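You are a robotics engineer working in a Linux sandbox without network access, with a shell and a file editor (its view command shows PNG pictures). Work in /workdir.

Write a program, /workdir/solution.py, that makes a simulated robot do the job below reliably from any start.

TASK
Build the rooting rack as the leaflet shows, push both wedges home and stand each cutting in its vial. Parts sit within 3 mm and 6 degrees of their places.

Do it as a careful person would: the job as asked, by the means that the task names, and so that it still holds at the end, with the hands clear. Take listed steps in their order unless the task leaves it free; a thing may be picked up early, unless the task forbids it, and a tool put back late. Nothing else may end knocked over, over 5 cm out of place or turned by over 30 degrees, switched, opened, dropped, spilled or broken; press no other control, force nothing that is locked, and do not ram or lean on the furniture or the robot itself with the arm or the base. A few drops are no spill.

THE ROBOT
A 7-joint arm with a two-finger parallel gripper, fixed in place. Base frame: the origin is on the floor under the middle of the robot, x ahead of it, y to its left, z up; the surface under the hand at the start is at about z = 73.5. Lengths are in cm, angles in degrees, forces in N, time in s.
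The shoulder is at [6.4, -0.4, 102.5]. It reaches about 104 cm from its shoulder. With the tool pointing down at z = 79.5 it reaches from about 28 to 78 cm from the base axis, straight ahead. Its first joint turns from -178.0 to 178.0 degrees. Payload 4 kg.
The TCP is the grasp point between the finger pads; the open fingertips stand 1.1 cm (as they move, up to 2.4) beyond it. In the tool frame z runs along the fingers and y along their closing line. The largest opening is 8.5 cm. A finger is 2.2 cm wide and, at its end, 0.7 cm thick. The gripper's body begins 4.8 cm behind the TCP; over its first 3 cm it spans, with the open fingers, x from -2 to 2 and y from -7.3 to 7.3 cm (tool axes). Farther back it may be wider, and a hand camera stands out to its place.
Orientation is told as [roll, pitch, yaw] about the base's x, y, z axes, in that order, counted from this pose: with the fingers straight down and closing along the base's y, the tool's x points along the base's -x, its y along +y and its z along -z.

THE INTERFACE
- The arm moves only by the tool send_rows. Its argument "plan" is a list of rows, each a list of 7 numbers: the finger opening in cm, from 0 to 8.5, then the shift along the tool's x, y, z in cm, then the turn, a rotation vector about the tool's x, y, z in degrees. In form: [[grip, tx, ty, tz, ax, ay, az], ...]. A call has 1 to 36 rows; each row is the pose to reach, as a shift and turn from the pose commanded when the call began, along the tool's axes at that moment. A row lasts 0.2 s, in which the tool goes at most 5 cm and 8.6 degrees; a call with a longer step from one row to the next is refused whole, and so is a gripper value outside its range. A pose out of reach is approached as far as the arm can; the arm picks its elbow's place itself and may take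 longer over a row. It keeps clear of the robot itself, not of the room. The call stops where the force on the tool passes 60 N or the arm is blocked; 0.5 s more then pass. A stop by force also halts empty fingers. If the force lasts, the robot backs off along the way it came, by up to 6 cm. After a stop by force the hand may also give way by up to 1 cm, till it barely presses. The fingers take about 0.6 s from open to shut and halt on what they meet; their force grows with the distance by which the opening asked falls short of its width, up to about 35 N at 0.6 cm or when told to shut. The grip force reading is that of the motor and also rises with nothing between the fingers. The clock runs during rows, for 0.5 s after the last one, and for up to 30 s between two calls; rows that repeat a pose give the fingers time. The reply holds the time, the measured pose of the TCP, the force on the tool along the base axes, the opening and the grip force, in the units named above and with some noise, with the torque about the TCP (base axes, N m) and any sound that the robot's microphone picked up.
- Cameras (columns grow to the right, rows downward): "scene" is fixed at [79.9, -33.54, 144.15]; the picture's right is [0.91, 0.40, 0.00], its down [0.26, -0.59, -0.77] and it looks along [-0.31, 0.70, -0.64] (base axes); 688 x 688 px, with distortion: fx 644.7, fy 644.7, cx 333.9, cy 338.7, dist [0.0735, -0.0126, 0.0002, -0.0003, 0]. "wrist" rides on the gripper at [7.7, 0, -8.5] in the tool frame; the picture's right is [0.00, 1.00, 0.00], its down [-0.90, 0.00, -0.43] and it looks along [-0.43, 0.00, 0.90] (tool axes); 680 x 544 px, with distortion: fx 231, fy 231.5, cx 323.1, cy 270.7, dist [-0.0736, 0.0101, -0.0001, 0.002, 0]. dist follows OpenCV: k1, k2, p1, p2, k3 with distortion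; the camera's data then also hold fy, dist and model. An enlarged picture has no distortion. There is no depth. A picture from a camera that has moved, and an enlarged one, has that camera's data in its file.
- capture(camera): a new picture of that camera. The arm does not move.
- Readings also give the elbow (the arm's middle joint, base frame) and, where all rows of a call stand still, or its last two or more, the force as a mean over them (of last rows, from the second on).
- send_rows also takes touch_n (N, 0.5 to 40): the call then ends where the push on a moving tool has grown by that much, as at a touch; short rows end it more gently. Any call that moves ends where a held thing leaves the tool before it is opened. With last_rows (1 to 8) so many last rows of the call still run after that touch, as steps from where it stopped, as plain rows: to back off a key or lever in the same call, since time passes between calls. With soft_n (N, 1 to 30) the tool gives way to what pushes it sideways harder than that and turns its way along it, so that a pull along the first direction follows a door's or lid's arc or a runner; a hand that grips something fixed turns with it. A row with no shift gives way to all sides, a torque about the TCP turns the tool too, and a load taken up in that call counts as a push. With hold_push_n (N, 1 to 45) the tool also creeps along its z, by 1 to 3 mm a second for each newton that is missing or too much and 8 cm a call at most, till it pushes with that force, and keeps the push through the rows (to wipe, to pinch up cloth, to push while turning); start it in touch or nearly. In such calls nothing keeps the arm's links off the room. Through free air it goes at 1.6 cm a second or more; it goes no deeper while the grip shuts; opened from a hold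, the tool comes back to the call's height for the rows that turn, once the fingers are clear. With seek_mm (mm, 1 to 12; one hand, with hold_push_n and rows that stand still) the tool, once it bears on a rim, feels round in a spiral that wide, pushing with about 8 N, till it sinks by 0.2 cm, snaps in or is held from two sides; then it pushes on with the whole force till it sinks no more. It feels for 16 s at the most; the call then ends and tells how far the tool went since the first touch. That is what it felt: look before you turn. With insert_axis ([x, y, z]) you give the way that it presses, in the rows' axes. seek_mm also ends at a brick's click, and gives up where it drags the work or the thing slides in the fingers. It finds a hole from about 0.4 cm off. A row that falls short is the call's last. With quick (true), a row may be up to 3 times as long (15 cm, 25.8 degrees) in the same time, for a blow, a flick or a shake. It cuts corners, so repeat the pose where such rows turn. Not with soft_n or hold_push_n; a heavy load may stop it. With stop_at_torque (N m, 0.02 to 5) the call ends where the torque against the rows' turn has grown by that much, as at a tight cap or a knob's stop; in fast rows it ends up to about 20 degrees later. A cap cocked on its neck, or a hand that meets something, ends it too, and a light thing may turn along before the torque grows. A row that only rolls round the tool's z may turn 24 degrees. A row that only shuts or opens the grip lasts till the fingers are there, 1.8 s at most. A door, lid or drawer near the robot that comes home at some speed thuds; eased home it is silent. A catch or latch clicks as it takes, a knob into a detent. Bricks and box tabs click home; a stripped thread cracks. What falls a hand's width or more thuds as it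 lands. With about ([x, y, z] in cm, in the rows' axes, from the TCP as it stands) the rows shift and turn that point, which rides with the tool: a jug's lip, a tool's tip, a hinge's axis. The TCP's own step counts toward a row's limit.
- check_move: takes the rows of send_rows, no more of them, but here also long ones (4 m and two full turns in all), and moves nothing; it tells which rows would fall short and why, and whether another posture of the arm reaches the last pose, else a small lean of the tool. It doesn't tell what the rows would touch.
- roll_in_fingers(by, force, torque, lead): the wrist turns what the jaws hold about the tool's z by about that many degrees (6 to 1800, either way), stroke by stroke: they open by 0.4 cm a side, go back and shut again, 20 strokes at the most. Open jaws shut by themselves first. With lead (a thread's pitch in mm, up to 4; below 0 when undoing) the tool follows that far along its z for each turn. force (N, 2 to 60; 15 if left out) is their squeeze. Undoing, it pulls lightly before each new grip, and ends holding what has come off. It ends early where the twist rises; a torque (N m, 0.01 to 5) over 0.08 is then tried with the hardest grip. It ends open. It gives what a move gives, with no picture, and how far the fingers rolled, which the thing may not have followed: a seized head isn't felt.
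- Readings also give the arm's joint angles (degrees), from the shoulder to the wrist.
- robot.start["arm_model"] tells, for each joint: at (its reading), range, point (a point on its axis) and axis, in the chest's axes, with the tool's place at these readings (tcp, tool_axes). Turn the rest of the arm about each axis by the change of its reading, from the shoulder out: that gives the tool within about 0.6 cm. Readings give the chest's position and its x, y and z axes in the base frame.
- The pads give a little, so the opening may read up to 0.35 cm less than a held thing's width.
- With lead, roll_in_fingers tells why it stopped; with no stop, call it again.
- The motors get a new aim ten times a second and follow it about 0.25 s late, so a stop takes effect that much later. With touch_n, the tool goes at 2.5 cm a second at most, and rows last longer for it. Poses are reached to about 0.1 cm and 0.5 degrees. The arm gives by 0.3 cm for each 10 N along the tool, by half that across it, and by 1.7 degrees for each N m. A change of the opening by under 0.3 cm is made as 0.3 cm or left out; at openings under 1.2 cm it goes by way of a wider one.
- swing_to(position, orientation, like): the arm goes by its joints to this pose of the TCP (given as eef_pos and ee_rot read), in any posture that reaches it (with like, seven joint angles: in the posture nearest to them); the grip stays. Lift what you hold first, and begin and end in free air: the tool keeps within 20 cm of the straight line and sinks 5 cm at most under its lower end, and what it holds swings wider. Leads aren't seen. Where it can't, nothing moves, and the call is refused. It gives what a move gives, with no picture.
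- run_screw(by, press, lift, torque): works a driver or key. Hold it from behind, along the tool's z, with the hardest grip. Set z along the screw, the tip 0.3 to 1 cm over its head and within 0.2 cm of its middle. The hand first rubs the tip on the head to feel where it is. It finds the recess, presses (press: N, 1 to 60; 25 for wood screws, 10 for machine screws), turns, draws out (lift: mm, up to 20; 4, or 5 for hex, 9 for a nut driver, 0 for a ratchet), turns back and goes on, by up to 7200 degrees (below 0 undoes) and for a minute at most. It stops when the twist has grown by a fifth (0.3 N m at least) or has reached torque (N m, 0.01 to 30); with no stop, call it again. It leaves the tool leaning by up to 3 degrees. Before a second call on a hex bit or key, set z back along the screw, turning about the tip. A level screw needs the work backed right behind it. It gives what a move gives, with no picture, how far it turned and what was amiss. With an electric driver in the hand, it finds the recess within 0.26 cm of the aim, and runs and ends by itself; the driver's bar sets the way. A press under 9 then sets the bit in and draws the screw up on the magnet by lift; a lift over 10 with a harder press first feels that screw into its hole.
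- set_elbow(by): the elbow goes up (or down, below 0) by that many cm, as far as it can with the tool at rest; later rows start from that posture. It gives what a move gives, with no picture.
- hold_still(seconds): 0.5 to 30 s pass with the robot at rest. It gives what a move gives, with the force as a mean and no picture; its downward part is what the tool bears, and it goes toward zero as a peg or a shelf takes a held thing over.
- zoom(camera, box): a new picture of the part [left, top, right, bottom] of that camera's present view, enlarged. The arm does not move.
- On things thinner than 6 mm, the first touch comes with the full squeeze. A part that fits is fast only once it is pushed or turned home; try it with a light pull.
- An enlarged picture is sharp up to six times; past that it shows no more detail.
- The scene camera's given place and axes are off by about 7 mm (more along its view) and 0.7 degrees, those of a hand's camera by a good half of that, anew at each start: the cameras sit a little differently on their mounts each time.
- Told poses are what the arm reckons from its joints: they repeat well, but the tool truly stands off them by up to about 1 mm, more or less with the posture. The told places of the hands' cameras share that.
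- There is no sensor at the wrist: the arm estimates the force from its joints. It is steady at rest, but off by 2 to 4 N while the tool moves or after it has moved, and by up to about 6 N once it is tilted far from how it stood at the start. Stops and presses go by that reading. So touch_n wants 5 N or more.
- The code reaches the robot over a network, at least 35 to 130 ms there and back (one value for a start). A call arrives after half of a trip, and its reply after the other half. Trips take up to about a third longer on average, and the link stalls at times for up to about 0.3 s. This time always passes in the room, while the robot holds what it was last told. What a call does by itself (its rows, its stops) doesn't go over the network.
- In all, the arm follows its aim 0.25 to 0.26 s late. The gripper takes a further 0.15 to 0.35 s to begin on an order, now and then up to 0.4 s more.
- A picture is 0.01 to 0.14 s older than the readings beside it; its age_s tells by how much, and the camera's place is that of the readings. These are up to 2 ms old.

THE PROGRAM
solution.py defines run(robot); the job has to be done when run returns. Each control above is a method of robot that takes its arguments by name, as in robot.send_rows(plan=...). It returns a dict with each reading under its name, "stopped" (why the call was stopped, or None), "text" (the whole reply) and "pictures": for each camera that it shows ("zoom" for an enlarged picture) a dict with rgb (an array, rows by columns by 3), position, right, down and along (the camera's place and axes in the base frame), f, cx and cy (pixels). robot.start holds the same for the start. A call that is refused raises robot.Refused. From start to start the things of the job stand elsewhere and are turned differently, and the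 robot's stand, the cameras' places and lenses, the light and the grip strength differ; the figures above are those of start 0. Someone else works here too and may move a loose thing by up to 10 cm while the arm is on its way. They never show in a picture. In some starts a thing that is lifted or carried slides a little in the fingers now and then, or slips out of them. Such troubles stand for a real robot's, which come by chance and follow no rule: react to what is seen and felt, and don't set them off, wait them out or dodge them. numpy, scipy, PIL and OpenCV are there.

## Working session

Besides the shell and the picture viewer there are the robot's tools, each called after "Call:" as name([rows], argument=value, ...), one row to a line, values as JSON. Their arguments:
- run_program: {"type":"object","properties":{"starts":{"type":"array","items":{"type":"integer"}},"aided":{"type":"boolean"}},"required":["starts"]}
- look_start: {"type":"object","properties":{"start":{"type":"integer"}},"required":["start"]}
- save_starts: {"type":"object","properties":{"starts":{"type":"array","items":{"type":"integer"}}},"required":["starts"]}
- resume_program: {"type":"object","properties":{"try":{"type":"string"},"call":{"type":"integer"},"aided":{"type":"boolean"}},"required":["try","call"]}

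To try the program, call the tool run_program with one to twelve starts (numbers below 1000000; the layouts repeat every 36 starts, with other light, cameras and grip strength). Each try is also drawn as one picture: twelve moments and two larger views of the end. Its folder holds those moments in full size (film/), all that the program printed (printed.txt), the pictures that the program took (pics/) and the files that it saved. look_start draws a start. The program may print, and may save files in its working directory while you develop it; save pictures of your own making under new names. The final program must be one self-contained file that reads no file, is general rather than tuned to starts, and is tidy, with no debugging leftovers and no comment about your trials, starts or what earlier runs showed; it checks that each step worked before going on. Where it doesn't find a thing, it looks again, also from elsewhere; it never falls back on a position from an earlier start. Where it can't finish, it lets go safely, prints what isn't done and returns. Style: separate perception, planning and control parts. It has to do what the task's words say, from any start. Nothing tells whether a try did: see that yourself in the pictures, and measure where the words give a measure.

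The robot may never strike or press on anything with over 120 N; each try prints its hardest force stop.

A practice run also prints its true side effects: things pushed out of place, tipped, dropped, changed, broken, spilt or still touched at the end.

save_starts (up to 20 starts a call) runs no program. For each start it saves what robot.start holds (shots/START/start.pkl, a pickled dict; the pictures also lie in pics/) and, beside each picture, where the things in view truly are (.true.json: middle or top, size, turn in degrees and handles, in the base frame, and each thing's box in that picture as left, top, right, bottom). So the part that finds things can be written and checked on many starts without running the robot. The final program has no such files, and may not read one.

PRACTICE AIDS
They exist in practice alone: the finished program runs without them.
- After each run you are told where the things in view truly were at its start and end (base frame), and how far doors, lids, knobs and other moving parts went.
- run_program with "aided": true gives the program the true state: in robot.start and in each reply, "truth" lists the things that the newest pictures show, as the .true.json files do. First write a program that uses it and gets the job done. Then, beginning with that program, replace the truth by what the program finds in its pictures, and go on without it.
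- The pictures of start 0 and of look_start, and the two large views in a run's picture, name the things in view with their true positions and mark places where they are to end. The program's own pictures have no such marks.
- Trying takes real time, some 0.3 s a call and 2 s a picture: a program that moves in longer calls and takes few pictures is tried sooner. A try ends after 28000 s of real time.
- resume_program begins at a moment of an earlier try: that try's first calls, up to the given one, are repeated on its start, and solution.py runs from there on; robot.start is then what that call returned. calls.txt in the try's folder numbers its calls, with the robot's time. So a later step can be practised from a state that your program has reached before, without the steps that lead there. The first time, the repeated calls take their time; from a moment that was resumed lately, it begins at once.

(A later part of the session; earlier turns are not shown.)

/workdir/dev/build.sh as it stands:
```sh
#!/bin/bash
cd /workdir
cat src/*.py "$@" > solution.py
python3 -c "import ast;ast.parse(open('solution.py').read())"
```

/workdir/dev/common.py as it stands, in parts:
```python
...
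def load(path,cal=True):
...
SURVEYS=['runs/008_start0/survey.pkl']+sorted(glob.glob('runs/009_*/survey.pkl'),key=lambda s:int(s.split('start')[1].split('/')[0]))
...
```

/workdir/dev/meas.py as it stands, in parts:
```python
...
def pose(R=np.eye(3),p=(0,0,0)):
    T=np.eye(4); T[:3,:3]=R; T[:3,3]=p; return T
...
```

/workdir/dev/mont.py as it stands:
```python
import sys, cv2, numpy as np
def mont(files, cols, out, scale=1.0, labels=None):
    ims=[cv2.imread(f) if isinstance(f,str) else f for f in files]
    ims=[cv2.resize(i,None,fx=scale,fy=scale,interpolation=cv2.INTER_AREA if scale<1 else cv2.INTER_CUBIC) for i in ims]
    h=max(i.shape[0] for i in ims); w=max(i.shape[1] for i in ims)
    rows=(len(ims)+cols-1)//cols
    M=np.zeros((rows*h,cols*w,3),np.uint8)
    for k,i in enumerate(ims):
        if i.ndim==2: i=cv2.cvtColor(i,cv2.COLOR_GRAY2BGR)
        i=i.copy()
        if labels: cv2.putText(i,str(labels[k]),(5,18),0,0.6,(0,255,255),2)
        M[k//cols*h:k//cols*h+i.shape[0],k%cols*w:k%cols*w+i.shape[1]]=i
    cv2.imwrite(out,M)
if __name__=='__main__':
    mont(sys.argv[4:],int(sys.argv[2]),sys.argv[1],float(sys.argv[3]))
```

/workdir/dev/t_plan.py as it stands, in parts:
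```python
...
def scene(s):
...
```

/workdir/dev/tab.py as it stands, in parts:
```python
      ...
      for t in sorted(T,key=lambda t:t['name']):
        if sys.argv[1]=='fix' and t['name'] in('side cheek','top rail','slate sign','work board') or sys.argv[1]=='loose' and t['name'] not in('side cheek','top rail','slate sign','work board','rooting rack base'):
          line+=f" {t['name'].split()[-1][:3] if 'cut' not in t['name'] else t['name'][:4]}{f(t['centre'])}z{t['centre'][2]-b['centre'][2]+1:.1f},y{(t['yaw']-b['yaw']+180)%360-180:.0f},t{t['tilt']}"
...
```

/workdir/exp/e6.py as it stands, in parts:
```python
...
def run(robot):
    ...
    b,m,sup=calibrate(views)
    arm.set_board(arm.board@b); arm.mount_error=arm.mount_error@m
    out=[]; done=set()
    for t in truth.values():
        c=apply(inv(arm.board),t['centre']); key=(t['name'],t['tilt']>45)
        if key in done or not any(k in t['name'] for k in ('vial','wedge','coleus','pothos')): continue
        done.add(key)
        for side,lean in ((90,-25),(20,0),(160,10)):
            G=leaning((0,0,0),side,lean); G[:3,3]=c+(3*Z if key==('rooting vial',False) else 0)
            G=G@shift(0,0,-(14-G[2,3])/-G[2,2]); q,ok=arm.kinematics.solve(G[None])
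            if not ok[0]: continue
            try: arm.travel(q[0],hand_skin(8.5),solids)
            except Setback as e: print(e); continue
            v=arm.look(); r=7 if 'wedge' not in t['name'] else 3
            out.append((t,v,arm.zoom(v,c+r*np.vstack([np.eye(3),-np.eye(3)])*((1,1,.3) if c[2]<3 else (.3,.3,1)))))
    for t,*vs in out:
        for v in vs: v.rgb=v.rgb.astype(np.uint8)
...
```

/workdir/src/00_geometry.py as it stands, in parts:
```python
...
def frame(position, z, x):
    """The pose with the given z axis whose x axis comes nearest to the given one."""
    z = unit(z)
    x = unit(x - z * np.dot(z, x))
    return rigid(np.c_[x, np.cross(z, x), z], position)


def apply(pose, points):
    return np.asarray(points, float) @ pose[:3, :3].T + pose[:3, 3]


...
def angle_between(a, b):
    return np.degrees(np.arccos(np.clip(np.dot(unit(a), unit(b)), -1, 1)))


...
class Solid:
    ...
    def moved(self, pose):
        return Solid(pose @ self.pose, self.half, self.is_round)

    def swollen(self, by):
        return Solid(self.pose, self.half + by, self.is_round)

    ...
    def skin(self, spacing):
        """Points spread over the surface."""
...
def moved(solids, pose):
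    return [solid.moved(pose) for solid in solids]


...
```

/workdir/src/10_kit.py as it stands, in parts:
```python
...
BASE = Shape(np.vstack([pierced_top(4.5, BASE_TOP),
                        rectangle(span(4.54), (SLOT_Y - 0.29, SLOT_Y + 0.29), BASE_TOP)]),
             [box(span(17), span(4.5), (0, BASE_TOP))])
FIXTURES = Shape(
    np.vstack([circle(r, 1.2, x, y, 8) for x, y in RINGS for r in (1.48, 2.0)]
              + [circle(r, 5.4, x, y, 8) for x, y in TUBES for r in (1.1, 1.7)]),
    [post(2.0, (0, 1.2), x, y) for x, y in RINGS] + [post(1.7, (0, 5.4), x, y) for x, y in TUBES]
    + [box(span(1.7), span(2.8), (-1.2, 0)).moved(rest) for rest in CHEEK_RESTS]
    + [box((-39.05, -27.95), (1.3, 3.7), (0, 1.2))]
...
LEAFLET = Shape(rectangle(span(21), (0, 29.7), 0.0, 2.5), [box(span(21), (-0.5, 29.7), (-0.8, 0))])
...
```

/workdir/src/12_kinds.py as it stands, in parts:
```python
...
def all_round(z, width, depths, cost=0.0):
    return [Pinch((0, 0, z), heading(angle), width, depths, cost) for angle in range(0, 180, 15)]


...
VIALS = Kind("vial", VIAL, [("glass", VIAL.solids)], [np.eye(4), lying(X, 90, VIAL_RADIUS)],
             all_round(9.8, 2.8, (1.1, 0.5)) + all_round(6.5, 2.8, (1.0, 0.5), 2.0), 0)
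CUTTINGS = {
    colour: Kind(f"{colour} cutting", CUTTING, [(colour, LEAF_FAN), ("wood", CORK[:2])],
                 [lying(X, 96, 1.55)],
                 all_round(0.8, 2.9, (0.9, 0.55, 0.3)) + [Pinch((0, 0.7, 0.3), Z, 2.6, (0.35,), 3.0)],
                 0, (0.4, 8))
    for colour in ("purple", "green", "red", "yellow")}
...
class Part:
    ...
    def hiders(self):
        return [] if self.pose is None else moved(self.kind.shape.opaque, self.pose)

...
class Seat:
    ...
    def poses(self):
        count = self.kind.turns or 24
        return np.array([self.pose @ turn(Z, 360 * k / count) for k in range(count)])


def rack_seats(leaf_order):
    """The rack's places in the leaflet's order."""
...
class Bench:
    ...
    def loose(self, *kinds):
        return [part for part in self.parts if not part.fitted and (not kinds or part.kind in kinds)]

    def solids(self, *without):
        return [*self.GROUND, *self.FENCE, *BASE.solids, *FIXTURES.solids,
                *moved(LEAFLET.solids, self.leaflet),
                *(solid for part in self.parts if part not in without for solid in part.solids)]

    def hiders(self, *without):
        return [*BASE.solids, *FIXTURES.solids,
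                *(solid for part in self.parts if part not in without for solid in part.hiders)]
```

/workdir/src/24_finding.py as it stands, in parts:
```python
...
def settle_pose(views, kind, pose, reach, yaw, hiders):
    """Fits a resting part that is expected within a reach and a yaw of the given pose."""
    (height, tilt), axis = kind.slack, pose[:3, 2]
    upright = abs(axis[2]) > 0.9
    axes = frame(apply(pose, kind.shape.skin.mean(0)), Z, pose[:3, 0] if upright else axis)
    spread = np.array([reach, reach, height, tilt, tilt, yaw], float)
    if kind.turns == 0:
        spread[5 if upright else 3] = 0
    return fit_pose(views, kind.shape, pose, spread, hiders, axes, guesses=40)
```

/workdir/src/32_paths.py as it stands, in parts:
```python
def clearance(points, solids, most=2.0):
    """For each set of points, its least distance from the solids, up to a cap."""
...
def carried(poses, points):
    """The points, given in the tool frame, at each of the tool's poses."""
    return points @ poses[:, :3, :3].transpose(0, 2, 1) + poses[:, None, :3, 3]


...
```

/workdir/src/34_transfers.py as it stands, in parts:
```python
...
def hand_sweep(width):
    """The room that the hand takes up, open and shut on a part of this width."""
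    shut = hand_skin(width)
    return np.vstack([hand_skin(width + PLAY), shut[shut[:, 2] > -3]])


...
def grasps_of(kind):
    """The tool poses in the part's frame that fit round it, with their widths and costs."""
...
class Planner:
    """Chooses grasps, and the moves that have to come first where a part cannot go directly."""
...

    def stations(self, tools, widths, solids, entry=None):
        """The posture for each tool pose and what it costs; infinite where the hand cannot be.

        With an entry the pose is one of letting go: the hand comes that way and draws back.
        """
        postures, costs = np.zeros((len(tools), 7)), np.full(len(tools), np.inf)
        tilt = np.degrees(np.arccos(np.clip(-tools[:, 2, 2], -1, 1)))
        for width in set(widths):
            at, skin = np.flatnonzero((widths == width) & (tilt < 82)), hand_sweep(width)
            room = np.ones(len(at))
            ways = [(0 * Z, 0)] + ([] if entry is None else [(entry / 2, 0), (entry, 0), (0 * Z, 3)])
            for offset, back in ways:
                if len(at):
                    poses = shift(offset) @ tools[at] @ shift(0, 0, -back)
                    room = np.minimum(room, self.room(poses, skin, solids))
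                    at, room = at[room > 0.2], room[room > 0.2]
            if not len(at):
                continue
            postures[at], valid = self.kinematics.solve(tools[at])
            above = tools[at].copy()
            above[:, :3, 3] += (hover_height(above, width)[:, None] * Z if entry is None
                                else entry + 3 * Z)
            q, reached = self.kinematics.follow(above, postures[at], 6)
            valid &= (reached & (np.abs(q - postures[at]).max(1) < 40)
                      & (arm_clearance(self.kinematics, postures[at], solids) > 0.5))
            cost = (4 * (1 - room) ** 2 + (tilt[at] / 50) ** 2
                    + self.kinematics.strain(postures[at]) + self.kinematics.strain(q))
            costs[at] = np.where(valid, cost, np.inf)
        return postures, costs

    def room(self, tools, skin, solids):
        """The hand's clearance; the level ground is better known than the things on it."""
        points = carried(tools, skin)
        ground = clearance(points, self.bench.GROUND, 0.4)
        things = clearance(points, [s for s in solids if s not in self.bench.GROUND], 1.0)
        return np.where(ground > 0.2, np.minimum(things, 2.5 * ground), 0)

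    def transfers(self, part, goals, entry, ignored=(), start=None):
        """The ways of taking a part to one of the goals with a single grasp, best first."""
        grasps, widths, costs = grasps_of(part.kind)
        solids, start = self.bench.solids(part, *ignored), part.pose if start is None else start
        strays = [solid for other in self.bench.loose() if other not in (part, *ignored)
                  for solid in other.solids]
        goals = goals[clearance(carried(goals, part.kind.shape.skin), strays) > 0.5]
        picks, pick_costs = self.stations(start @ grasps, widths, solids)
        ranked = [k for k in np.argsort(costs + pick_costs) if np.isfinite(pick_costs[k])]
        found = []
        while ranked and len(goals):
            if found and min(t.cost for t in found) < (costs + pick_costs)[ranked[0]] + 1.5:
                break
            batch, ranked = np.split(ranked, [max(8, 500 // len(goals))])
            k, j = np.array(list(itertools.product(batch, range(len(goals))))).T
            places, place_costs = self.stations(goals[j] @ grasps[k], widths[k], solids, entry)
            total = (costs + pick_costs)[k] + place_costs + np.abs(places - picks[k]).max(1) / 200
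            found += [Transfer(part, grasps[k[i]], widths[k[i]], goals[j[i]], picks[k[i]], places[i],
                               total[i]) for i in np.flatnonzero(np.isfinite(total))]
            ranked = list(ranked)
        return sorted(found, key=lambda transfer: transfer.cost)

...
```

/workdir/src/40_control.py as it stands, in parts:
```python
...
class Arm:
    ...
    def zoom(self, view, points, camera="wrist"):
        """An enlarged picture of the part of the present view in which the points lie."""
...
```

View /workdir/start0/pics/000_scene.png

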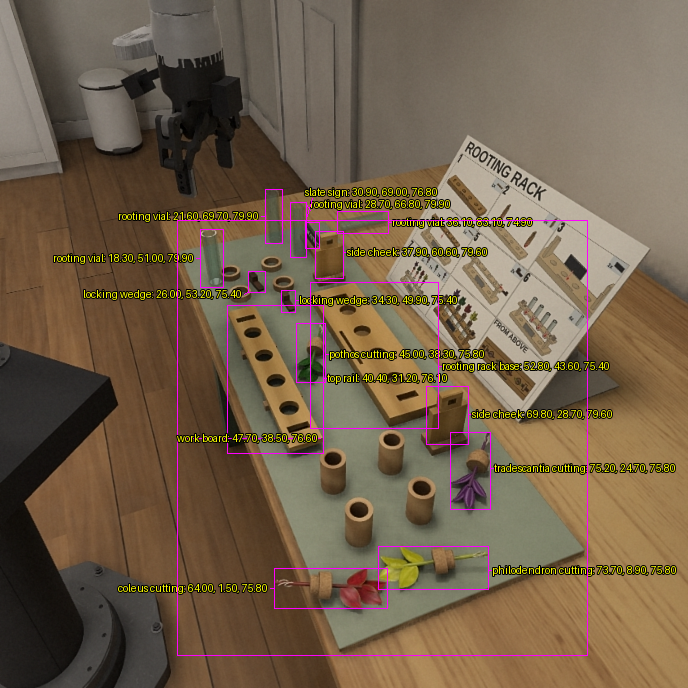

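```bash
cd /workdir; dev/build.sh; cat > dev/t_dbg.py <<'E'
from t_plan import *
arm,bench=scene(int(sys.argv[1])); P=Planner(arm.kinematics,bench)
seats=rack_seats(list(CUTTINGS))
for seat in seats[:10]:
    p=bench.loose(seat.kind)[0]; p.pose=seat.pose; p.fitted=True
for seat in seats[10:]:
    part=bench.loose(seat.kind)[0]
    g,w,c=grasps_of(part.kind)
    ang=np.array([round(angle_between(t[:3,2],-Z)) for t in g])
    print(seat.name,len(g),sorted(set(ang[w==2.9])))
    solids=bench.solids(part)
    q,pc=P.stations(part.pose@g,w,solids)
    ok=np.isfinite(pc); print(' picks',ok.sum(),sorted(set(ang[ok])), part.pose[:3,3], part.pose[:3,2])
    goals=seat.poses()
    k,j=np.array(list(itertools.product(np.flatnonzero(ok),range(len(goals))))).T if ok.any() else (np.zeros(0,int),)*2
    tools=goals[j]@g[k]
    if len(tools):
      print(' room',np.sort(P.room(tools,hand_sweep(2.9),solids))[::-1][:5])
      q,c=P.stations(tools,w[k],solids,seat.entry); print(' places',np.isfinite(c).sum())
    part.pose=seat.pose; part.fitted=True
E
dev/py dev/t_dbg.py 10; dev/py dev/t_dbg.py 0
```

```text
purple cutting 1930 [np.int64(30), np.int64(40), np.int64(50), np.int64(60), np.int64(70), np.int64(80), np.int64(90), np.int64(100), np.int64(110), np.int64(120), np.int64(130), np.int64(140), np.int64(150), np.int64(160), np.int64(170), np.int64(180)]
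 picks 8 [np.int64(90)] [31.42 -1.95  1.49] [-0.99 -0.16 -0.05]
 room [-0.99 -0.99 -0.99 -0.99 -0.99]
 places 0
green cutting 1930 [np.int64(30), np.int64(40), np.int64(50), np.int64(60), np.int64(70), np.int64(80), np.int64(90), np.int64(100), np.int64(110), np.int64(120), np.int64(130), np.int64(140), np.int64(150), np.int64(160), np.int64(170), np.int64(180)]
 picks 6 [np.int64(90)] [35.69 -7.39  1.64] [-0.35 -0.92 -0.14]
 room [-0.99 -0.99 -0.99 -0.99 -0.99]
 places 0
red cutting 1930 [np.int64(30), np.int64(40), np.int64(50), np.int64(60), np.int64(70), np.int64(80), np.int64(90), np.int64(100), np.int64(110), np.int64(120), np.int64(130), np.int64(140), np.int64(150), np.int64(160), np.int64(170), np.int64(180)]
 picks 44 [np.int64(90), np.int64(100), np.int64(110), np.int64(120), np.int64(130), np.int64(140), np.int64(150)] [28.37  5.15  1.81] [-0.37  0.88 -0.29]
 room [0.07 0.07 0.07 0.07 0.07]
 places 0
yellow cutting 1930 [np.int64(30), np.int64(40), np.int64(50), np.int64(60), np.int64(70), np.int64(80), np.int64(90), np.int64(100), np.int64(110), np.int64(120), np.int64(130), np.int64(140), np.int64(150), np.int64(160), np.int64(170), np.int64(180)]
 picks 4 [np.int64(90)] [ 25.28 -20.65   1.64] [ 0.46  0.87 -0.14]
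 room [-1.02 -1.02 -1.02 -1.02 -1.02]
 places 0
purple cutting 1930 [np.int64(30), np.int64(40), np.int64(50), np.int64(60), np.int64(70), np.int64(80), np.int64(90), np.int64(100), np.int64(110), np.int64(120), np.int64(130), np.int64(140), np.int64(150), np.int64(160), np.int64(170), np.int64(180)]
 picks 28 [np.int64(50), np.int64(60), np.int64(70), np.int64(80), np.int64(90), np.int64(100), np.int64(110)] [28.01  3.8   1.49] [ 0.68 -0.73 -0.05]
 room [0.13 0.13 0.13 0.13 0.13]
 places 0
green cutting 1930 [np.int64(30), np.int64(40), np.int64(50), np.int64(60), np.int64(70), np.int64(80), np.int64(90), np.int64(100), np.int64(110), np.int64(120), np.int64(130), np.int64(140), np.int64(150), np.int64(160), np.int64(170), np.int64(180)]
 picks 47 [np.int64(50), np.int64(60), np.int64(70), np.int64(80), np.int64(90), np.int64(100), np.int64(110)] [-3.24 -8.3   1.64] [ 0.84 -0.52 -0.14]
 room [0.13 0.13 0.13 0.13 0.13]
 places 0
red cutting 1930 [np.int64(30), np.int64(40), np.int64(50), np.int64(60), np.int64(70), np.int64(80), np.int64(90), np.int64(100), np.int64(110), np.int64(120), np.int64(130), np.int64(140), np.int64(150), np.int64(160), np.int64(170), np.int64(180)]
 picks 92 [np.int64(80), np.int64(90), np.int64(100), np.int64(110), np.int64(120), np.int64(130), np.int64(140), np.int64(150), np.int64(160), np.int64(170)] [ 37.07 -23.43   1.64] [ 0.35  0.92 -0.14]
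 room [0.07 0.07 0.07 0.07 0.07]
 places 0
yellow cutting 1930 [np.int64(30), np.int64(40), np.int64(50), np.int64(60), np.int64(70), np.int64(80), np.int64(90), np.int64(100), np.int64(110), np.int64(120), np.int64(130), np.int64(140), np.int64(150), np.int64(160), np.int64(170), np.int64(180)]
 picks 44 [np.int64(50), np.int64(70), np.int64(80), np.int64(90), np.int64(100)] [39.82 -8.06  1.64] [-0.29 -0.95 -0.14]
 room [0.13 0.13 0.13 0.13 0.13]
 places 0
```

```bash
cd /workdir; ls -t view | head -40; ls runs/010_start1/pics | head -50
```

```text
a.png
b.png
sc13.png
sc7.png
sc1.png
000_scene.json
000_scene.png
000_wrist.json
000_wrist.png
002_wrist.json
002_wrist.png
005_wrist.json
005_wrist.png
008_wrist.json
008_wrist.png
010_wrist.json
010_wrist.png
013_wrist.json
013_wrist.png
016_wrist.json
016_wrist.png
018_wrist.json
018_wrist.png
022_wrist.json
022_wrist.png
023_zoom.json
023_zoom.png
028_wrist.json
028_wrist.png
029_zoom.json
029_zoom.png
034_wrist.json
034_wrist.png
035_zoom.json
035_zoom.png
040_wrist.json
040_wrist.png
041_zoom.json
041_zoom.png
046_wrist.json
046_wrist.png
047_zoom.json
047_zoom.png
052_wrist.json
052_wrist.png
053_zoom.json
053_zoom.png
058_wrist.json
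058_wrist.png
059_zoom.json
059_zoom.png
064_wrist.json
064_wrist.png
065_zoom.json
065_zoom.png
```

```bash
cd /workdir; cat > dev/t_mv.py <<'E'
from common import *
import collections
for p in SURVEYS:
    d=pickle.load(open(p,'rb')); c=collections.Counter()
    T=[]
    for t in d['truth']:
        if not any(t['name']==u['name'] and norm(np.subtract(t['centre'],u['centre']))<0.5 for u in T): T.append(t)
    print(p,[(k,v) for k,v in collections.Counter(t['name'] for t in T).items() if v>{'rooting vial':4,'side cheek':2,'locking wedge':2}.get(k,1)])
print(d['truth'][0]); print(d['start'].keys())
E
dev/py dev/t_mv.py; cat exp/e4.py | head -70; cat runs/007_start10/printed.txt | tail -30
```

```text
runs/008_start0/survey.pkl []
runs/009_start1/survey.pkl []
runs/009_start2/survey.pkl []
runs/009_start3/survey.pkl []
runs/009_start5/survey.pkl []
runs/009_start6/survey.pkl []
runs/009_start8/survey.pkl []
runs/009_start12/survey.pkl []
runs/009_start14/survey.pkl []
runs/009_start15/survey.pkl []
runs/009_start19/survey.pkl []
runs/009_start22/survey.pkl []
runs/009_start24/survey.pkl []
{'name': 'side cheek', 'centre': [34.4, 50.0, 79.6], 'size': [1.2, 5.4, 9.9], 'yaw': -45.0, 'tilt': 0, 'foot_top_z': [74.6, 84.5]}
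dict_keys(['stopped', 'text', 't', 'eef_pos', 'ee_rot', 'force', 'torque', 'grip_width', 'grasp_force', 'joint angles', 'elbow', 'chest position', 'chest axes', 'truth', 'pictures', 'arm_model'])
import pickle, time
SURVEY = [((20, -11, 22), 180, 12), ((-8, -11, 23), 180, 20), ((-30, -8, 22), 90, -10), ((0,-5,22),90,-62),
          ((0, -8, 22), 90, -10), ((31, -8, 20), 90, -10), ((8, -11, 23), 0, 20), ((-22, -9, 22), 0, 12)]
def run(robot):
    arm=Arm(robot); st=robot.start
    arm.set_board(guess_board([arm.view(st['pictures'][c],c) for c in ('scene','wrist')]))
    solids=[box(span(50),(-28,22),(-5,13)), box(span(50),(0,40),(-1,0)).moved(shift(0,10,0)@turn(X,60))]
    pics=[]; truth={}; views=[]
    order=SURVEY if arm.joints[6]>0 else SURVEY[::-1]
    for p,side,lean in order:
        G=leaning(p,side,lean); q=nearest_posture(arm.kinematics,G); t=time.time()
        route=plan_route(arm.kinematics,arm.joints,q,hand_skin(8.5),solids); t1=time.time()-t
        if route is None: print('no route'); continue
        poses=arm.kinematics.forward(route)[0]
        s=arm.trace([*poses,poses[-1]])
        print(s,len(route),round(t1,2),round(time.time()-t,1),arm.reading['t'],np.round(gap(arm.tool,poses[-1]),1),np.round(gap(G,poses[-1]),1),(arm.joints-q).round())
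        r=robot.capture(camera='wrist'); pics.append((r['pictures']['wrist'],{k:v for k,v in r.items() if k not in('pictures','truth')}))
        for x in r['truth']: truth[x['name'],tuple(x['centre'])]=x
        views.append(arm.view(r['pictures']['wrist'],'wrist'))
    r=robot.capture(camera='scene')
    pickle.dump(dict(start=st,board=arm.board,pics=pics,scene=r['pictures']['scene'],truth=list(truth.values())),open('survey.pkl','wb'))
    print(list(pics[0][1]),[x for x in truth.values() if x['name']=='leaflet'])
eef_pos: [58.9, 23.24, 84.14]
ee_rot: [0.2, -0.2, -134.6]
force: [0.3, 1.5, -0.2]
torque: [-0.29, -0.01, -0.08]
grip_width: 1.22
grasp_force: 22.8
joint angles: [23.7, 47.1, -0.1, 73.6, 0.4, 59.4, 21.4]
elbow: [34.41, 11.91, 131.12]
joints allow a turn about the tool's z of: [230.0, -190.0]
chest position: [0.0, 0.01, 102.48]
chest axes: [[1.0, 0.0, 0.0], [0.0, 1.0, 0.0], [0.0, 0.0, 1.0]]
stopped in row 11: the force on the tool changed by as much as was asked; the commanded pose now lies on the row's line, as far along as the tool got
[(array([-22.46,   1.61,   5.14]), -45.0, 0), (array([13.88,  0.05,  5.84]), -45.0, 0)]
push t 37.4 p [13.83  0.25  8.69] F [-3.3 -2.6 19.2] g 1.22 22.9 stop None {'mean force': [-4.39, 0.0, 17.03]}
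t: 37.4
eef_pos: [59.1, 23.38, 83.15]
ee_rot: [0.2, 0.4, -134.6]
force: [-4.2, 0.5, 19.2]
mean force: [-4.39, 0.0, 17.03]
torque: [-0.14, 0.18, -0.1]
grip_width: 1.22
grasp_force: 22.9
joint angles: [23.5, 47.8, -0.3, 74.2, 0.3, 57.5, 21.5]
elbow: [34.77, 11.89, 130.7]
joints allow a turn about the tool's z of: [230.0, -190.0]
chest position: [-0.04, -0.01, 102.48]
chest axes: [[1.0, 0.0, 0.0005], [0.0, 1.0, 0.0002], [-0.0005, -0.0002, 1.0]]
[(array([-22.46,   1.61,   5.14]), -45.0, 0), (array([13.88,  0.05,  5.74]), -45.0, 0)]
[(array([-22.46,   1.61,   5.14]), -45.0, 0), (array([13.88,  0.05,  5.74]), -45.0, 0)]
pull t 39.8 p [13.81  0.19  8.7 ] F [-1.6  2.8  2.6] g 1.22 22.8 stop None {}
```

```bash
cd /workdir; python3 - <<'E'
import re
p='src/12_kinds.py'; s=open(p).read()
s=s.replace("all_round(0.8, 2.9, (0.9, 0.55, 0.3))","all_round(1.3, 2.9, (0.7, 0.4))")
s=s.replace("0, (0.4, 8))","0, (0.15, 8))")
open(p,'w').write(s)
p='src/24_finding.py'; s=open(p).read()
s=s.replace("axes = frame(apply(pose, kind.shape.skin.mean(0)), Z, pose[:3, 0] if upright else axis)","axes = frame((pose @ kind.shape.solids[0].pose)[:3, 3], Z, pose[:3, 0] if upright else axis)")
open(p,'w').write(s)
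E
dev/build.sh; dev/py dev/t_dbg.py 10 | sed 's/np.int64//g'; dev/py dev/t_dbg.py 0| sed 's/np.int64//g'
```

```text
purple cutting 1244 [(0), (20), (30), (40), (50), (60), (70), (80), (90), (100), (110), (120), (130), (140), (150), (160), (170), (180)]
 picks 9 [(60), (90)] [31.42 -1.95  1.49] [-0.99 -0.16 -0.05]
 room [0.16 0.16 0.16 0.16 0.16]
 places 0
green cutting 1244 [(0), (20), (30), (40), (50), (60), (70), (80), (90), (100), (110), (120), (130), (140), (150), (160), (170), (180)]
 picks 6 [(90)] [35.69 -7.39  1.64] [-0.35 -0.92 -0.14]
 room [-0.99 -0.99 -0.99 -0.99 -0.99]
 places 0
red cutting 1244 [(0), (20), (30), (40), (50), (60), (70), (80), (90), (100), (110), (120), (130), (140), (150), (160), (170), (180)]
 picks 24 [(90), (100), (110), (120), (130), (140), (150)] [28.37  5.15  1.81] [-0.37  0.88 -0.29]
 room [0.16 0.16 0.16 0.16 0.16]
 places 0
yellow cutting 1244 [(0), (20), (30), (40), (50), (60), (70), (80), (90), (100), (110), (120), (130), (140), (150), (160), (170), (180)]
 picks 4 [(90)] [ 25.28 -20.65   1.64] [ 0.46  0.87 -0.14]
 room [-1.02 -1.02 -1.02 -1.02 -1.02]
 places 0
purple cutting 1244 [(0), (20), (30), (40), (50), (60), (70), (80), (90), (100), (110), (120), (130), (140), (150), (160), (170), (180)]
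 picks 18 [(60), (70), (80), (90), (100)] [28.01  3.8   1.49] [ 0.68 -0.73 -0.05]
 room [0.21 0.21 0.21 0.21 0.21]
 places 0
green cutting 1244 [(0), (20), (30), (40), (50), (60), (70), (80), (90), (100), (110), (120), (130), (140), (150), (160), (170), (180)]
 picks 29 [(60), (70), (80), (90), (100), (110)] [-3.24 -8.3   1.64] [ 0.84 -0.52 -0.14]
 room [0.21 0.21 0.21 0.21 0.21]
 places 0
red cutting 1244 [(0), (20), (30), (40), (50), (60), (70), (80), (90), (100), (110), (120), (130), (140), (150), (160), (170), (180)]
 picks 55 [(80), (90), (100), (110), (120), (140), (150), (160), (170)] [ 37.07 -23.43   1.64] [ 0.35  0.92 -0.14]
 room [0.21 0.21 0.21 0.21 0.21]
 places 0
yellow cutting 1244 [(0), (20), (30), (40), (50), (60), (70), (80), (90), (100), (110), (120), (130), (140), (150), (160), (170), (180)]
 picks 28 [(70), (80), (90), (100)] [39.82 -8.06  1.64] [-0.29 -0.95 -0.14]
 room [0.21 0.21 0.21 0.21 0.21]
 places 0
```

```bash
cd /workdir; python3 - <<'E'
import cv2,numpy as np,glob
fs=sorted(glob.glob('runs/010_start1/pics/*zoom.png'))
ims=[cv2.resize(cv2.imread(f),(480,384)) for f in fs]
cv2.imwrite('view/a.png',np.vstack([np.hstack(ims[:4]),np.hstack(ims[4:8])]))
E
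```

```text
(no output)
```

View /workdir/view/a.png

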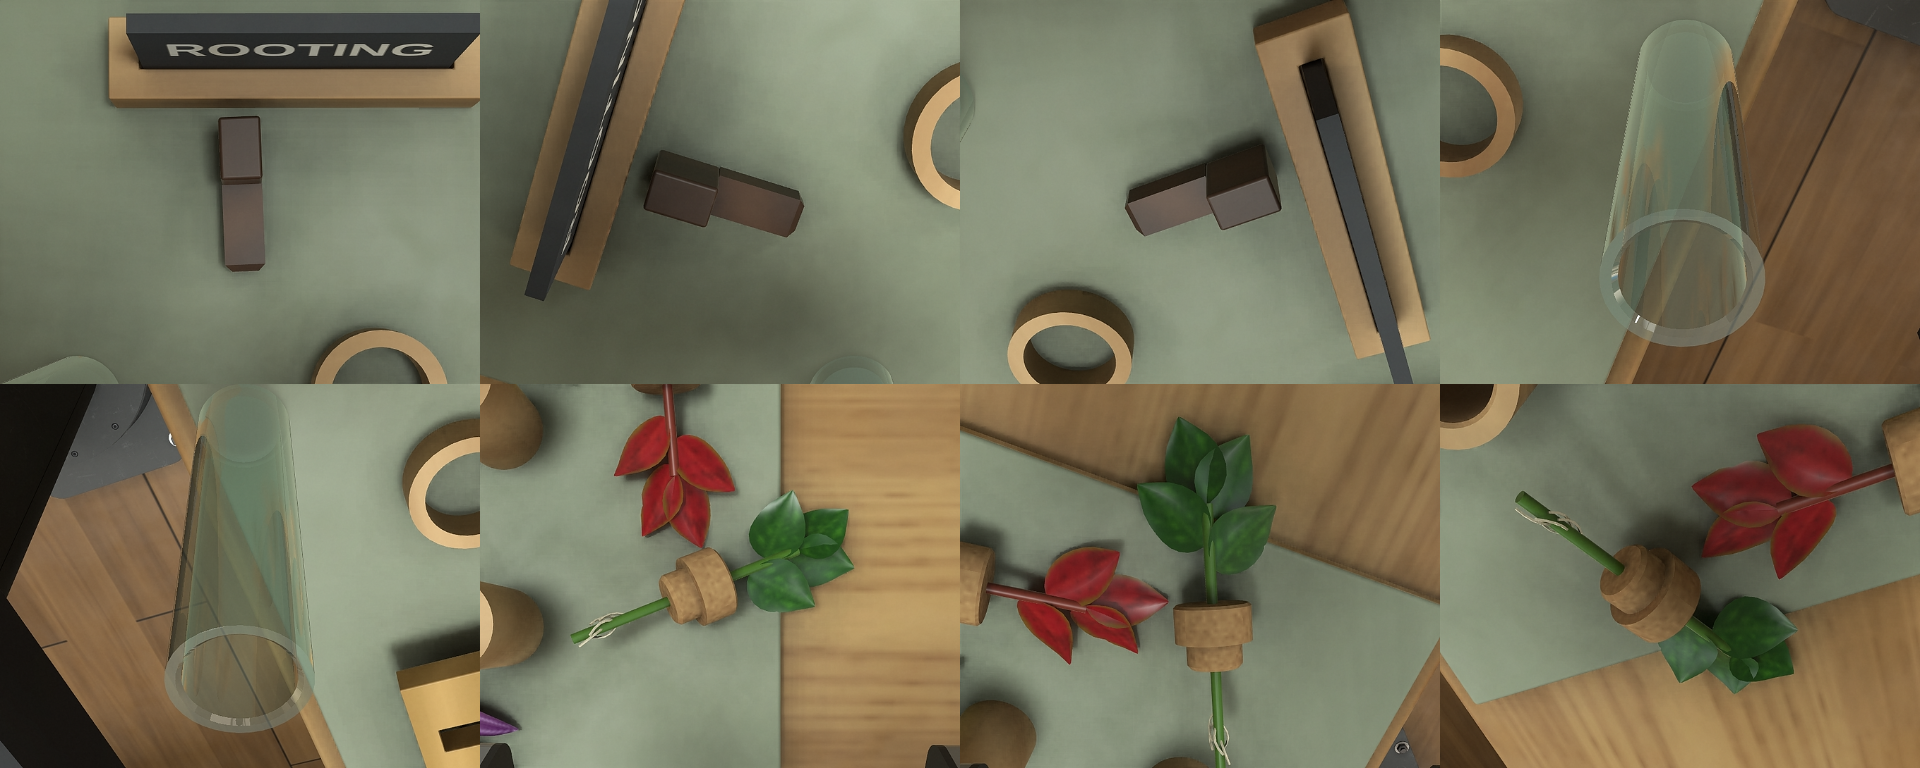

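```bash
cd /workdir; python3 - <<'E'
p='src/34_transfers.py'; s=open(p).read()
old=s[s.index("    def room(self"):s.index("    def transfers(self")]
new='''    def room(self, tools, skin, without):
        """The hand's clearance; the ground and the rack are better known than the rest."""
        points, bench = carried(tools, skin), self.bench
        ground = clearance(points, bench.GROUND, 0.4)
        room = np.minimum(clearance(points, bench.clutter(*without), 1.0),
                          2.5 * np.minimum(ground, clearance(points, bench.rack(*without), 0.4)))
        return np.where(ground > 0.2, room, 0)

'''
s=s.replace(old,new)
s=s.replace("def stations(self, tools, widths, solids, entry=None):","def stations(self, tools, widths, without, entry=None):")
s=s.replace("self.room(poses, skin, solids))","self.room(poses, skin, without))")
s=s.replace("""        for width in set(widths):
            at, skin = np.flatnonzero((widths == width) & (tilt < 82)), hand_sweep(width)
""","""        usable = (tilt < 82) & (np.abs(tools[:, 2, 1]) < (0.3 if entry is None else 1))
        solids = self.bench.solids(*without)
        for width in set(widths):
            at, skin = np.flatnonzero(usable & (widths == width)), hand_sweep(width)
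""")
s=s.replace("solids, start = self.bench.solids(part, *ignored), part.pose if start is None else start","without, start = (part, *ignored), part.pose if start is None else start")
s=s.replace("if other not in (part, *ignored)\n                  for solid","if other not in without\n                  for solid")
s=s.replace("self.stations(start @ grasps, widths, solids)","self.stations(start @ grasps, widths, without)")
s=s.replace("widths[k], solids, entry)","widths[k], without, entry)")
open(p,'w').write(s)
p='src/12_kinds.py'; s=open(p).read()
old=s[s.index("    def solids(self, *without):"):s.index("    def hiders(self, *without):")]
new='''    def rack(self, *without):
        return [*BASE.solids, *(solid for part in self.parts if part.fitted and part not in without
                                for solid in part.solids)]

    def clutter(self, *without):
        """Everything else that stands about; glass, which topples, gets a wider berth."""
        return [*self.FENCE, *FIXTURES.solids, *moved(LEAFLET.solids, self.leaflet),
                *(solid.swollen(0.4 * (part.kind is VIALS)) for part in self.loose()
                  if part not in without for solid in part.solids)]

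    def solids(self, *without):
        return [*self.GROUND, *self.rack(*without), *self.clutter(*without)]

'''
s=s.replace(old,new)
open(p,'w').write(s)
E
dev/build.sh; (dev/py dev/t_plan.py 0 1 2 3 4 5 6 7 8 9 10 11 12 > /tmp/p1.txt & dev/py dev/t_plan.py 13 14 15 16 17 18 19 20 21 22 23 24 25 > /tmp/p2.txt; wait) ; cat /tmp/p1.txt /tmp/p2.txt
```

```text
0 ch10/10:0.1 ch10/10:0.1 [via>-40,-18 10/10:0.2] sl20/20:0.9 ra0/0:1.2 we0/0:0.7 we10/10:3.1 10/0:0.2 210/10:0.4 30/0:0.2 [via>-8,-20 50/50:4.3] 440/50:2.8 cu33/60:4.3 cu38/60:4.6 cu18/80:6.2 cu18/80:4.5 14
1 ch0/0:0.1 ch0/0:0.1 sl30/30:1.5 ra20/20:2.9 we20/20:5.8 [wed>14,-18 0/0:4.1] we0/0:1.2 10/0:0.1 210/10:0.7 30/0:0.3 [via>5,-9 30/30:1.7] 440/50:2.9 **purple cutting FAIL** [gre>13,-18 16/15:3.5] cu16/80:4.9 cu38/60:6.2 [yel>14,-15 8/6:3.4] cu16/80:4.8 15
2 ch0/0:0.1 ch0/0:0.1 [via>28,-12 0/0:0.3] sl10/10:0.3 ra0/0:0.2 we10/10:2.7 [wed>14,-18 0/0:3.9] we0/0:0.9 10/0:0.1 20/0:0.1 30/0:0.1 40/0:0.3 cu16/80:5.5 cu22/80:5.0 cu38/60:4.5 cu45/70:6.0 11
3 ch0/0:0.0 ch10/10:0.2 sl30/30:2.0 ra0/0:0.2 we0/0:0.8 [wed>0,-20 30/30:3.2] we0/0:1.2 10/0:0.1 20/0:0.2 30/0:0.2 40/0:0.2 cu20/80:7.2 [gre>12,-19 19/20:3.8] cu16/80:4.8 cu38/60:4.6 cu18/80:6.8 11
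4 ch0/0:0.0 ch0/0:0.1 sl0/0:0.2 ra10/10:0.5 we20/20:2.4 [wed>31,-2 0/0:3.6] we10/10:2.4 10/0:0.1 20/0:0.2 30/0:0.2 40/0:0.3 cu33/60:5.0 [gre>36,3 2/4:0.2] cu36/60:4.3 [red>14,-17 8/6:0.3] cu16/80:5.4 cu18/80:4.5 14
5 ch10/10:0.1 ch10/10:0.1 sl30/30:1.5 ra20/20:3.0 we0/0:0.9 we0/0:1.3 10/0:0.2 20/0:0.1 30/0:0.2 420/20:1.7 cu33/60:4.3 cu18/80:5.0 [red>14,-15 12/14:0.3] cu16/80:4.8 [yel>-14,-15 12/14:0.4] cu16/80:4.6 13
6 ch0/0:0.0 ch0/0:0.1 sl0/0:0.8 ra10/10:0.9 **left wedge FAIL** **right wedge FAIL** 10/0:0.1 20/0:0.1 30/0:0.1 40/0:0.1 [pur>40,-7 10/12:3.4] cu16/80:5.0 cu28/80:5.7 **red cutting FAIL** [yel>40,-13 8/6:4.9] cu16/80:4.5 18
7 ch0/0:0.1 ch0/0:0.1 sl30/30:2.2 ra0/0:0.2 we10/10:2.1 we20/20:4.2 10/0:0.1 210/10:0.5 30/0:0.2 40/0:0.3 [pur>14,-17 3/4:0.3] cu16/80:4.6 cu18/80:4.6 [red>16,-15 14/14:3.1] cu16/80:4.6 [yel>13,-20 8/6:3.2] cu36/60:4.6 13
8 ch0/0:0.1 [gre>12,-9 19/16:1.4] ch0/0:0.1 sl0/0:1.3 [via>38,-20 0/0:0.2] ra0/0:0.2 we0/0:1.5 [wed>-16,-18 0/0:3.8] we0/0:0.8 10/0:0.1 20/0:0.1 30/0:0.2 40/0:0.2 cu19/80:5.3 cu16/80:4.7 cu38/60:4.5 [yel>15,-16 2/4:0.3] cu16/80:4.7 17
9 ch0/0:0.0 ch0/0:0.1 sl0/0:0.2 ra0/0:0.4 [gre>9,-10 2/4:0.1] we10/10:5.4 **right wedge FAIL** 10/0:0.1 20/0:0.1 330/60:2.9 40/0:0.3 cu20/80:6.2 cu16/80:4.7 [red>15,-16 8/6:5.4] cu16/80:4.7 cu18/80:4.6 12
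10 ch0/0:0.0 ch0/0:0.1 sl10/10:0.5 ra0/0:0.3 we0/0:1.2 we20/20:5.1 10/0:0.1 20/0:0.1 30/0:0.2 40/0:0.2 cu33/60:6.6 [gre>13,-14 13/12:4.0] cu16/80:4.7 [red>-33,-12 3/14:0.6] cu36/60:4.5 [yel>13,-18 13/12:4.7] cu16/80:4.7 13
11 ch0/0:0.0 ch0/0:0.1 sl20/20:0.8 ra0/0:0.2 we0/0:1.4 [wed>14,-18 0/0:3.8] we0/0:1.2 10/0:0.1 20/0:0.2 30/0:0.2 40/0:0.3 [pur>16,-19 23/24:0.9] cu36/60:4.4 [gre>-14,-13 15/15:1.1] cu16/80:5.1 **red cutting FAIL** [yel>16,-19 2/4:0.1] cu36/60:4.4 16
12 ch10/10:0.2 ch10/10:0.1 [via>-38,-20 10/10:0.2] sl30/30:1.5 ra0/0:0.2 we10/10:5.5 **right wedge FAIL** 120/20:1.6 20/0:0.1 310/10:0.4 40/0:0.3 cu33/60:4.2 **green cutting FAIL** [red>-15,-16 15/15:1.9] cu16/80:4.8 cu18/80:4.6 14
13 ch0/0:0.0 ch0/0:0.1 [via>-40,-20 0/0:0.1] sl0/0:0.2 ra10/10:0.4 we0/0:0.8 we0/0:1.4 10/0:0.1 20/0:0.1 30/0:0.2 40/0:0.3 cu13/80:5.8 cu19/80:6.8 cu16/80:4.9 [yel>15,-14 12/14:2.4] cu26/70:6.4 15
14 ch0/0:0.0 ch0/0:0.1 sl10/10:0.4 ra0/0:0.8 we0/0:2.5 we0/0:1.3 10/0:0.2 20/0:0.2 30/0:0.2 40/0:0.3 [pur>40,-17 7/4:0.2] cu16/80:4.8 cu35/70:8.4 cu18/80:4.8 [yel>15,-14 10/6:3.3] cu26/70:6.4 11
15 ch0/0:0.1 [gre>40,1 12/6:0.5] ch0/0:0.0 sl0/0:0.2 ra0/0:0.3 we0/0:1.3 we0/0:0.9 10/0:0.1 20/0:0.2 30/0:0.3 [via>-21,-21 30/30:1.9] 440/50:2.9 cu13/80:4.5 cu16/80:4.4 [yel>15,-16 2/4:0.2] cu28/80:5.3 cu16/80:4.7 16
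16 ch0/0:0.0 ch0/0:0.1 sl10/10:2.3 ra0/0:0.3 we0/0:3.5 [red>12,-15 12/14:0.3] we0/0:2.0 10/0:0.1 20/0:0.1 30/0:0.2 40/0:0.2 [pur>-15,-16 3/6:3.7] cu16/80:4.7 [gre>40,-13 13/12:3.3] cu16/80:4.5 cu36/60:4.6 cu45/60:5.0 13
17 ch0/0:0.0 ch0/0:0.1 sl0/0:1.6 ra0/0:0.3 we0/0:0.7 we20/20:2.9 10/0:0.1 20/0:0.2 30/0:0.3 40/0:0.3 [pur>16,-15 3/6:5.4] cu16/80:4.7 cu18/80:4.7 [red>15,-16 2/4:0.3] cu16/80:4.7 [yel>15,-16 0/4:0.3] cu16/80:4.7 13
18 ch0/0:0.0 ch0/0:0.1 [via>38,-20 0/0:0.2] sl10/10:0.3 ra0/0:0.3 we0/0:1.1 we0/0:1.2 10/0:0.2 20/0:0.2 30/0:0.2 40/0:0.3 [gre>14,-15 15/15:1.8] cu34/80:5.6 cu16/80:4.8 **red cutting FAIL** cu35/60:4.4 13
19 ch0/0:0.0 ch10/10:0.2 sl10/10:0.4 ra0/0:0.2 we0/0:0.8 we0/0:2.7 110/10:0.4 20/0:0.2 30/0:0.4 410/10:0.5 cu33/60:4.2 [gre>18,-19 15/15:0.8] cu36/60:4.4 [red>14,-15 8/6:4.3] cu16/80:4.8 [yel>16,-15 13/12:3.3] cu16/80:4.6 13
20 ch0/0:0.1 ch10/10:0.2 sl10/10:0.6 ra0/0:0.2 we10/10:2.6 we0/0:1.3 10/0:0.1 20/0:0.2 30/0:0.2 410/10:0.4 **purple cutting FAIL** [gre>12,-19 8/6:3.2] cu16/80:4.7 cu38/60:4.4 [yel>15,-16 15/15:1.3] cu16/80:4.6 11
21 ch0/0:0.1 ch0/0:0.0 [via>-40,-20 0/0:0.1] sl0/0:0.2 ra0/0:0.3 [via>-16,-18 0/0:0.1] we0/0:1.3 **right wedge FAIL** 10/0:0.1 20/0:0.1 30/0:0.3 [via>-21,-21 30/30:1.7] 440/50:2.9 [pur>31,-0 10/12:3.3] cu16/80:6.8 cu22/80:4.8 cu21/80:5.1 cu18/80:4.7 17
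22 ch10/10:0.1 ch10/10:0.1 [via>28,-12 20/20:0.6] sl30/30:2.0 ra10/10:0.5 we0/0:1.4 [wed>14,-18 10/10:3.8] we0/0:1.2 110/10:0.3 20/0:0.2 30/0:0.2 40/0:0.3 cu13/80:5.9 [gre>-14,-15 12/14:0.9] cu16/80:4.6 [red>14,-15 2/4:0.1] cu16/80:4.8 cu18/80:4.6 16
23 ch0/0:0.1 ch0/0:0.0 sl10/10:0.4 ra0/0:0.3 we20/20:2.6 we0/0:0.7 10/0:0.1 20/0:0.1 30/0:0.2 40/0:0.3 cu13/80:5.3 cu18/80:4.9 cu23/80:4.8 [yel>40,-17 8/6:5.1] cu16/80:4.8 10
24 ch0/0:0.0 ch0/0:0.1 sl20/20:1.7 ra10/10:1.4 we0/0:1.6 we10/10:3.0 10/0:0.1 20/0:0.1 30/0:0.2 450/40:4.1 [pur>13,-20 3/6:3.1] cu36/60:4.5 [gre>12,-13 15/15:1.4] cu16/80:4.7 [red>18,-19 3/6:4.5] cu36/60:4.4 [yel>15,-16 13/12:3.8] cu16/80:4.7 14
25 ch0/0:0.0 ch10/10:0.2 [via>28,-20 0/0:0.2] sl0/0:0.2 ra0/0:0.2 we0/0:0.8 we0/0:0.9 10/0:0.1 20/0:0.1 30/0:0.2 40/0:0.2 **purple cutting FAIL** cu38/60:4.5 cu18/80:4.6 [yel>18,-19 8/6:3.2] cu36/60:4.4 14
```

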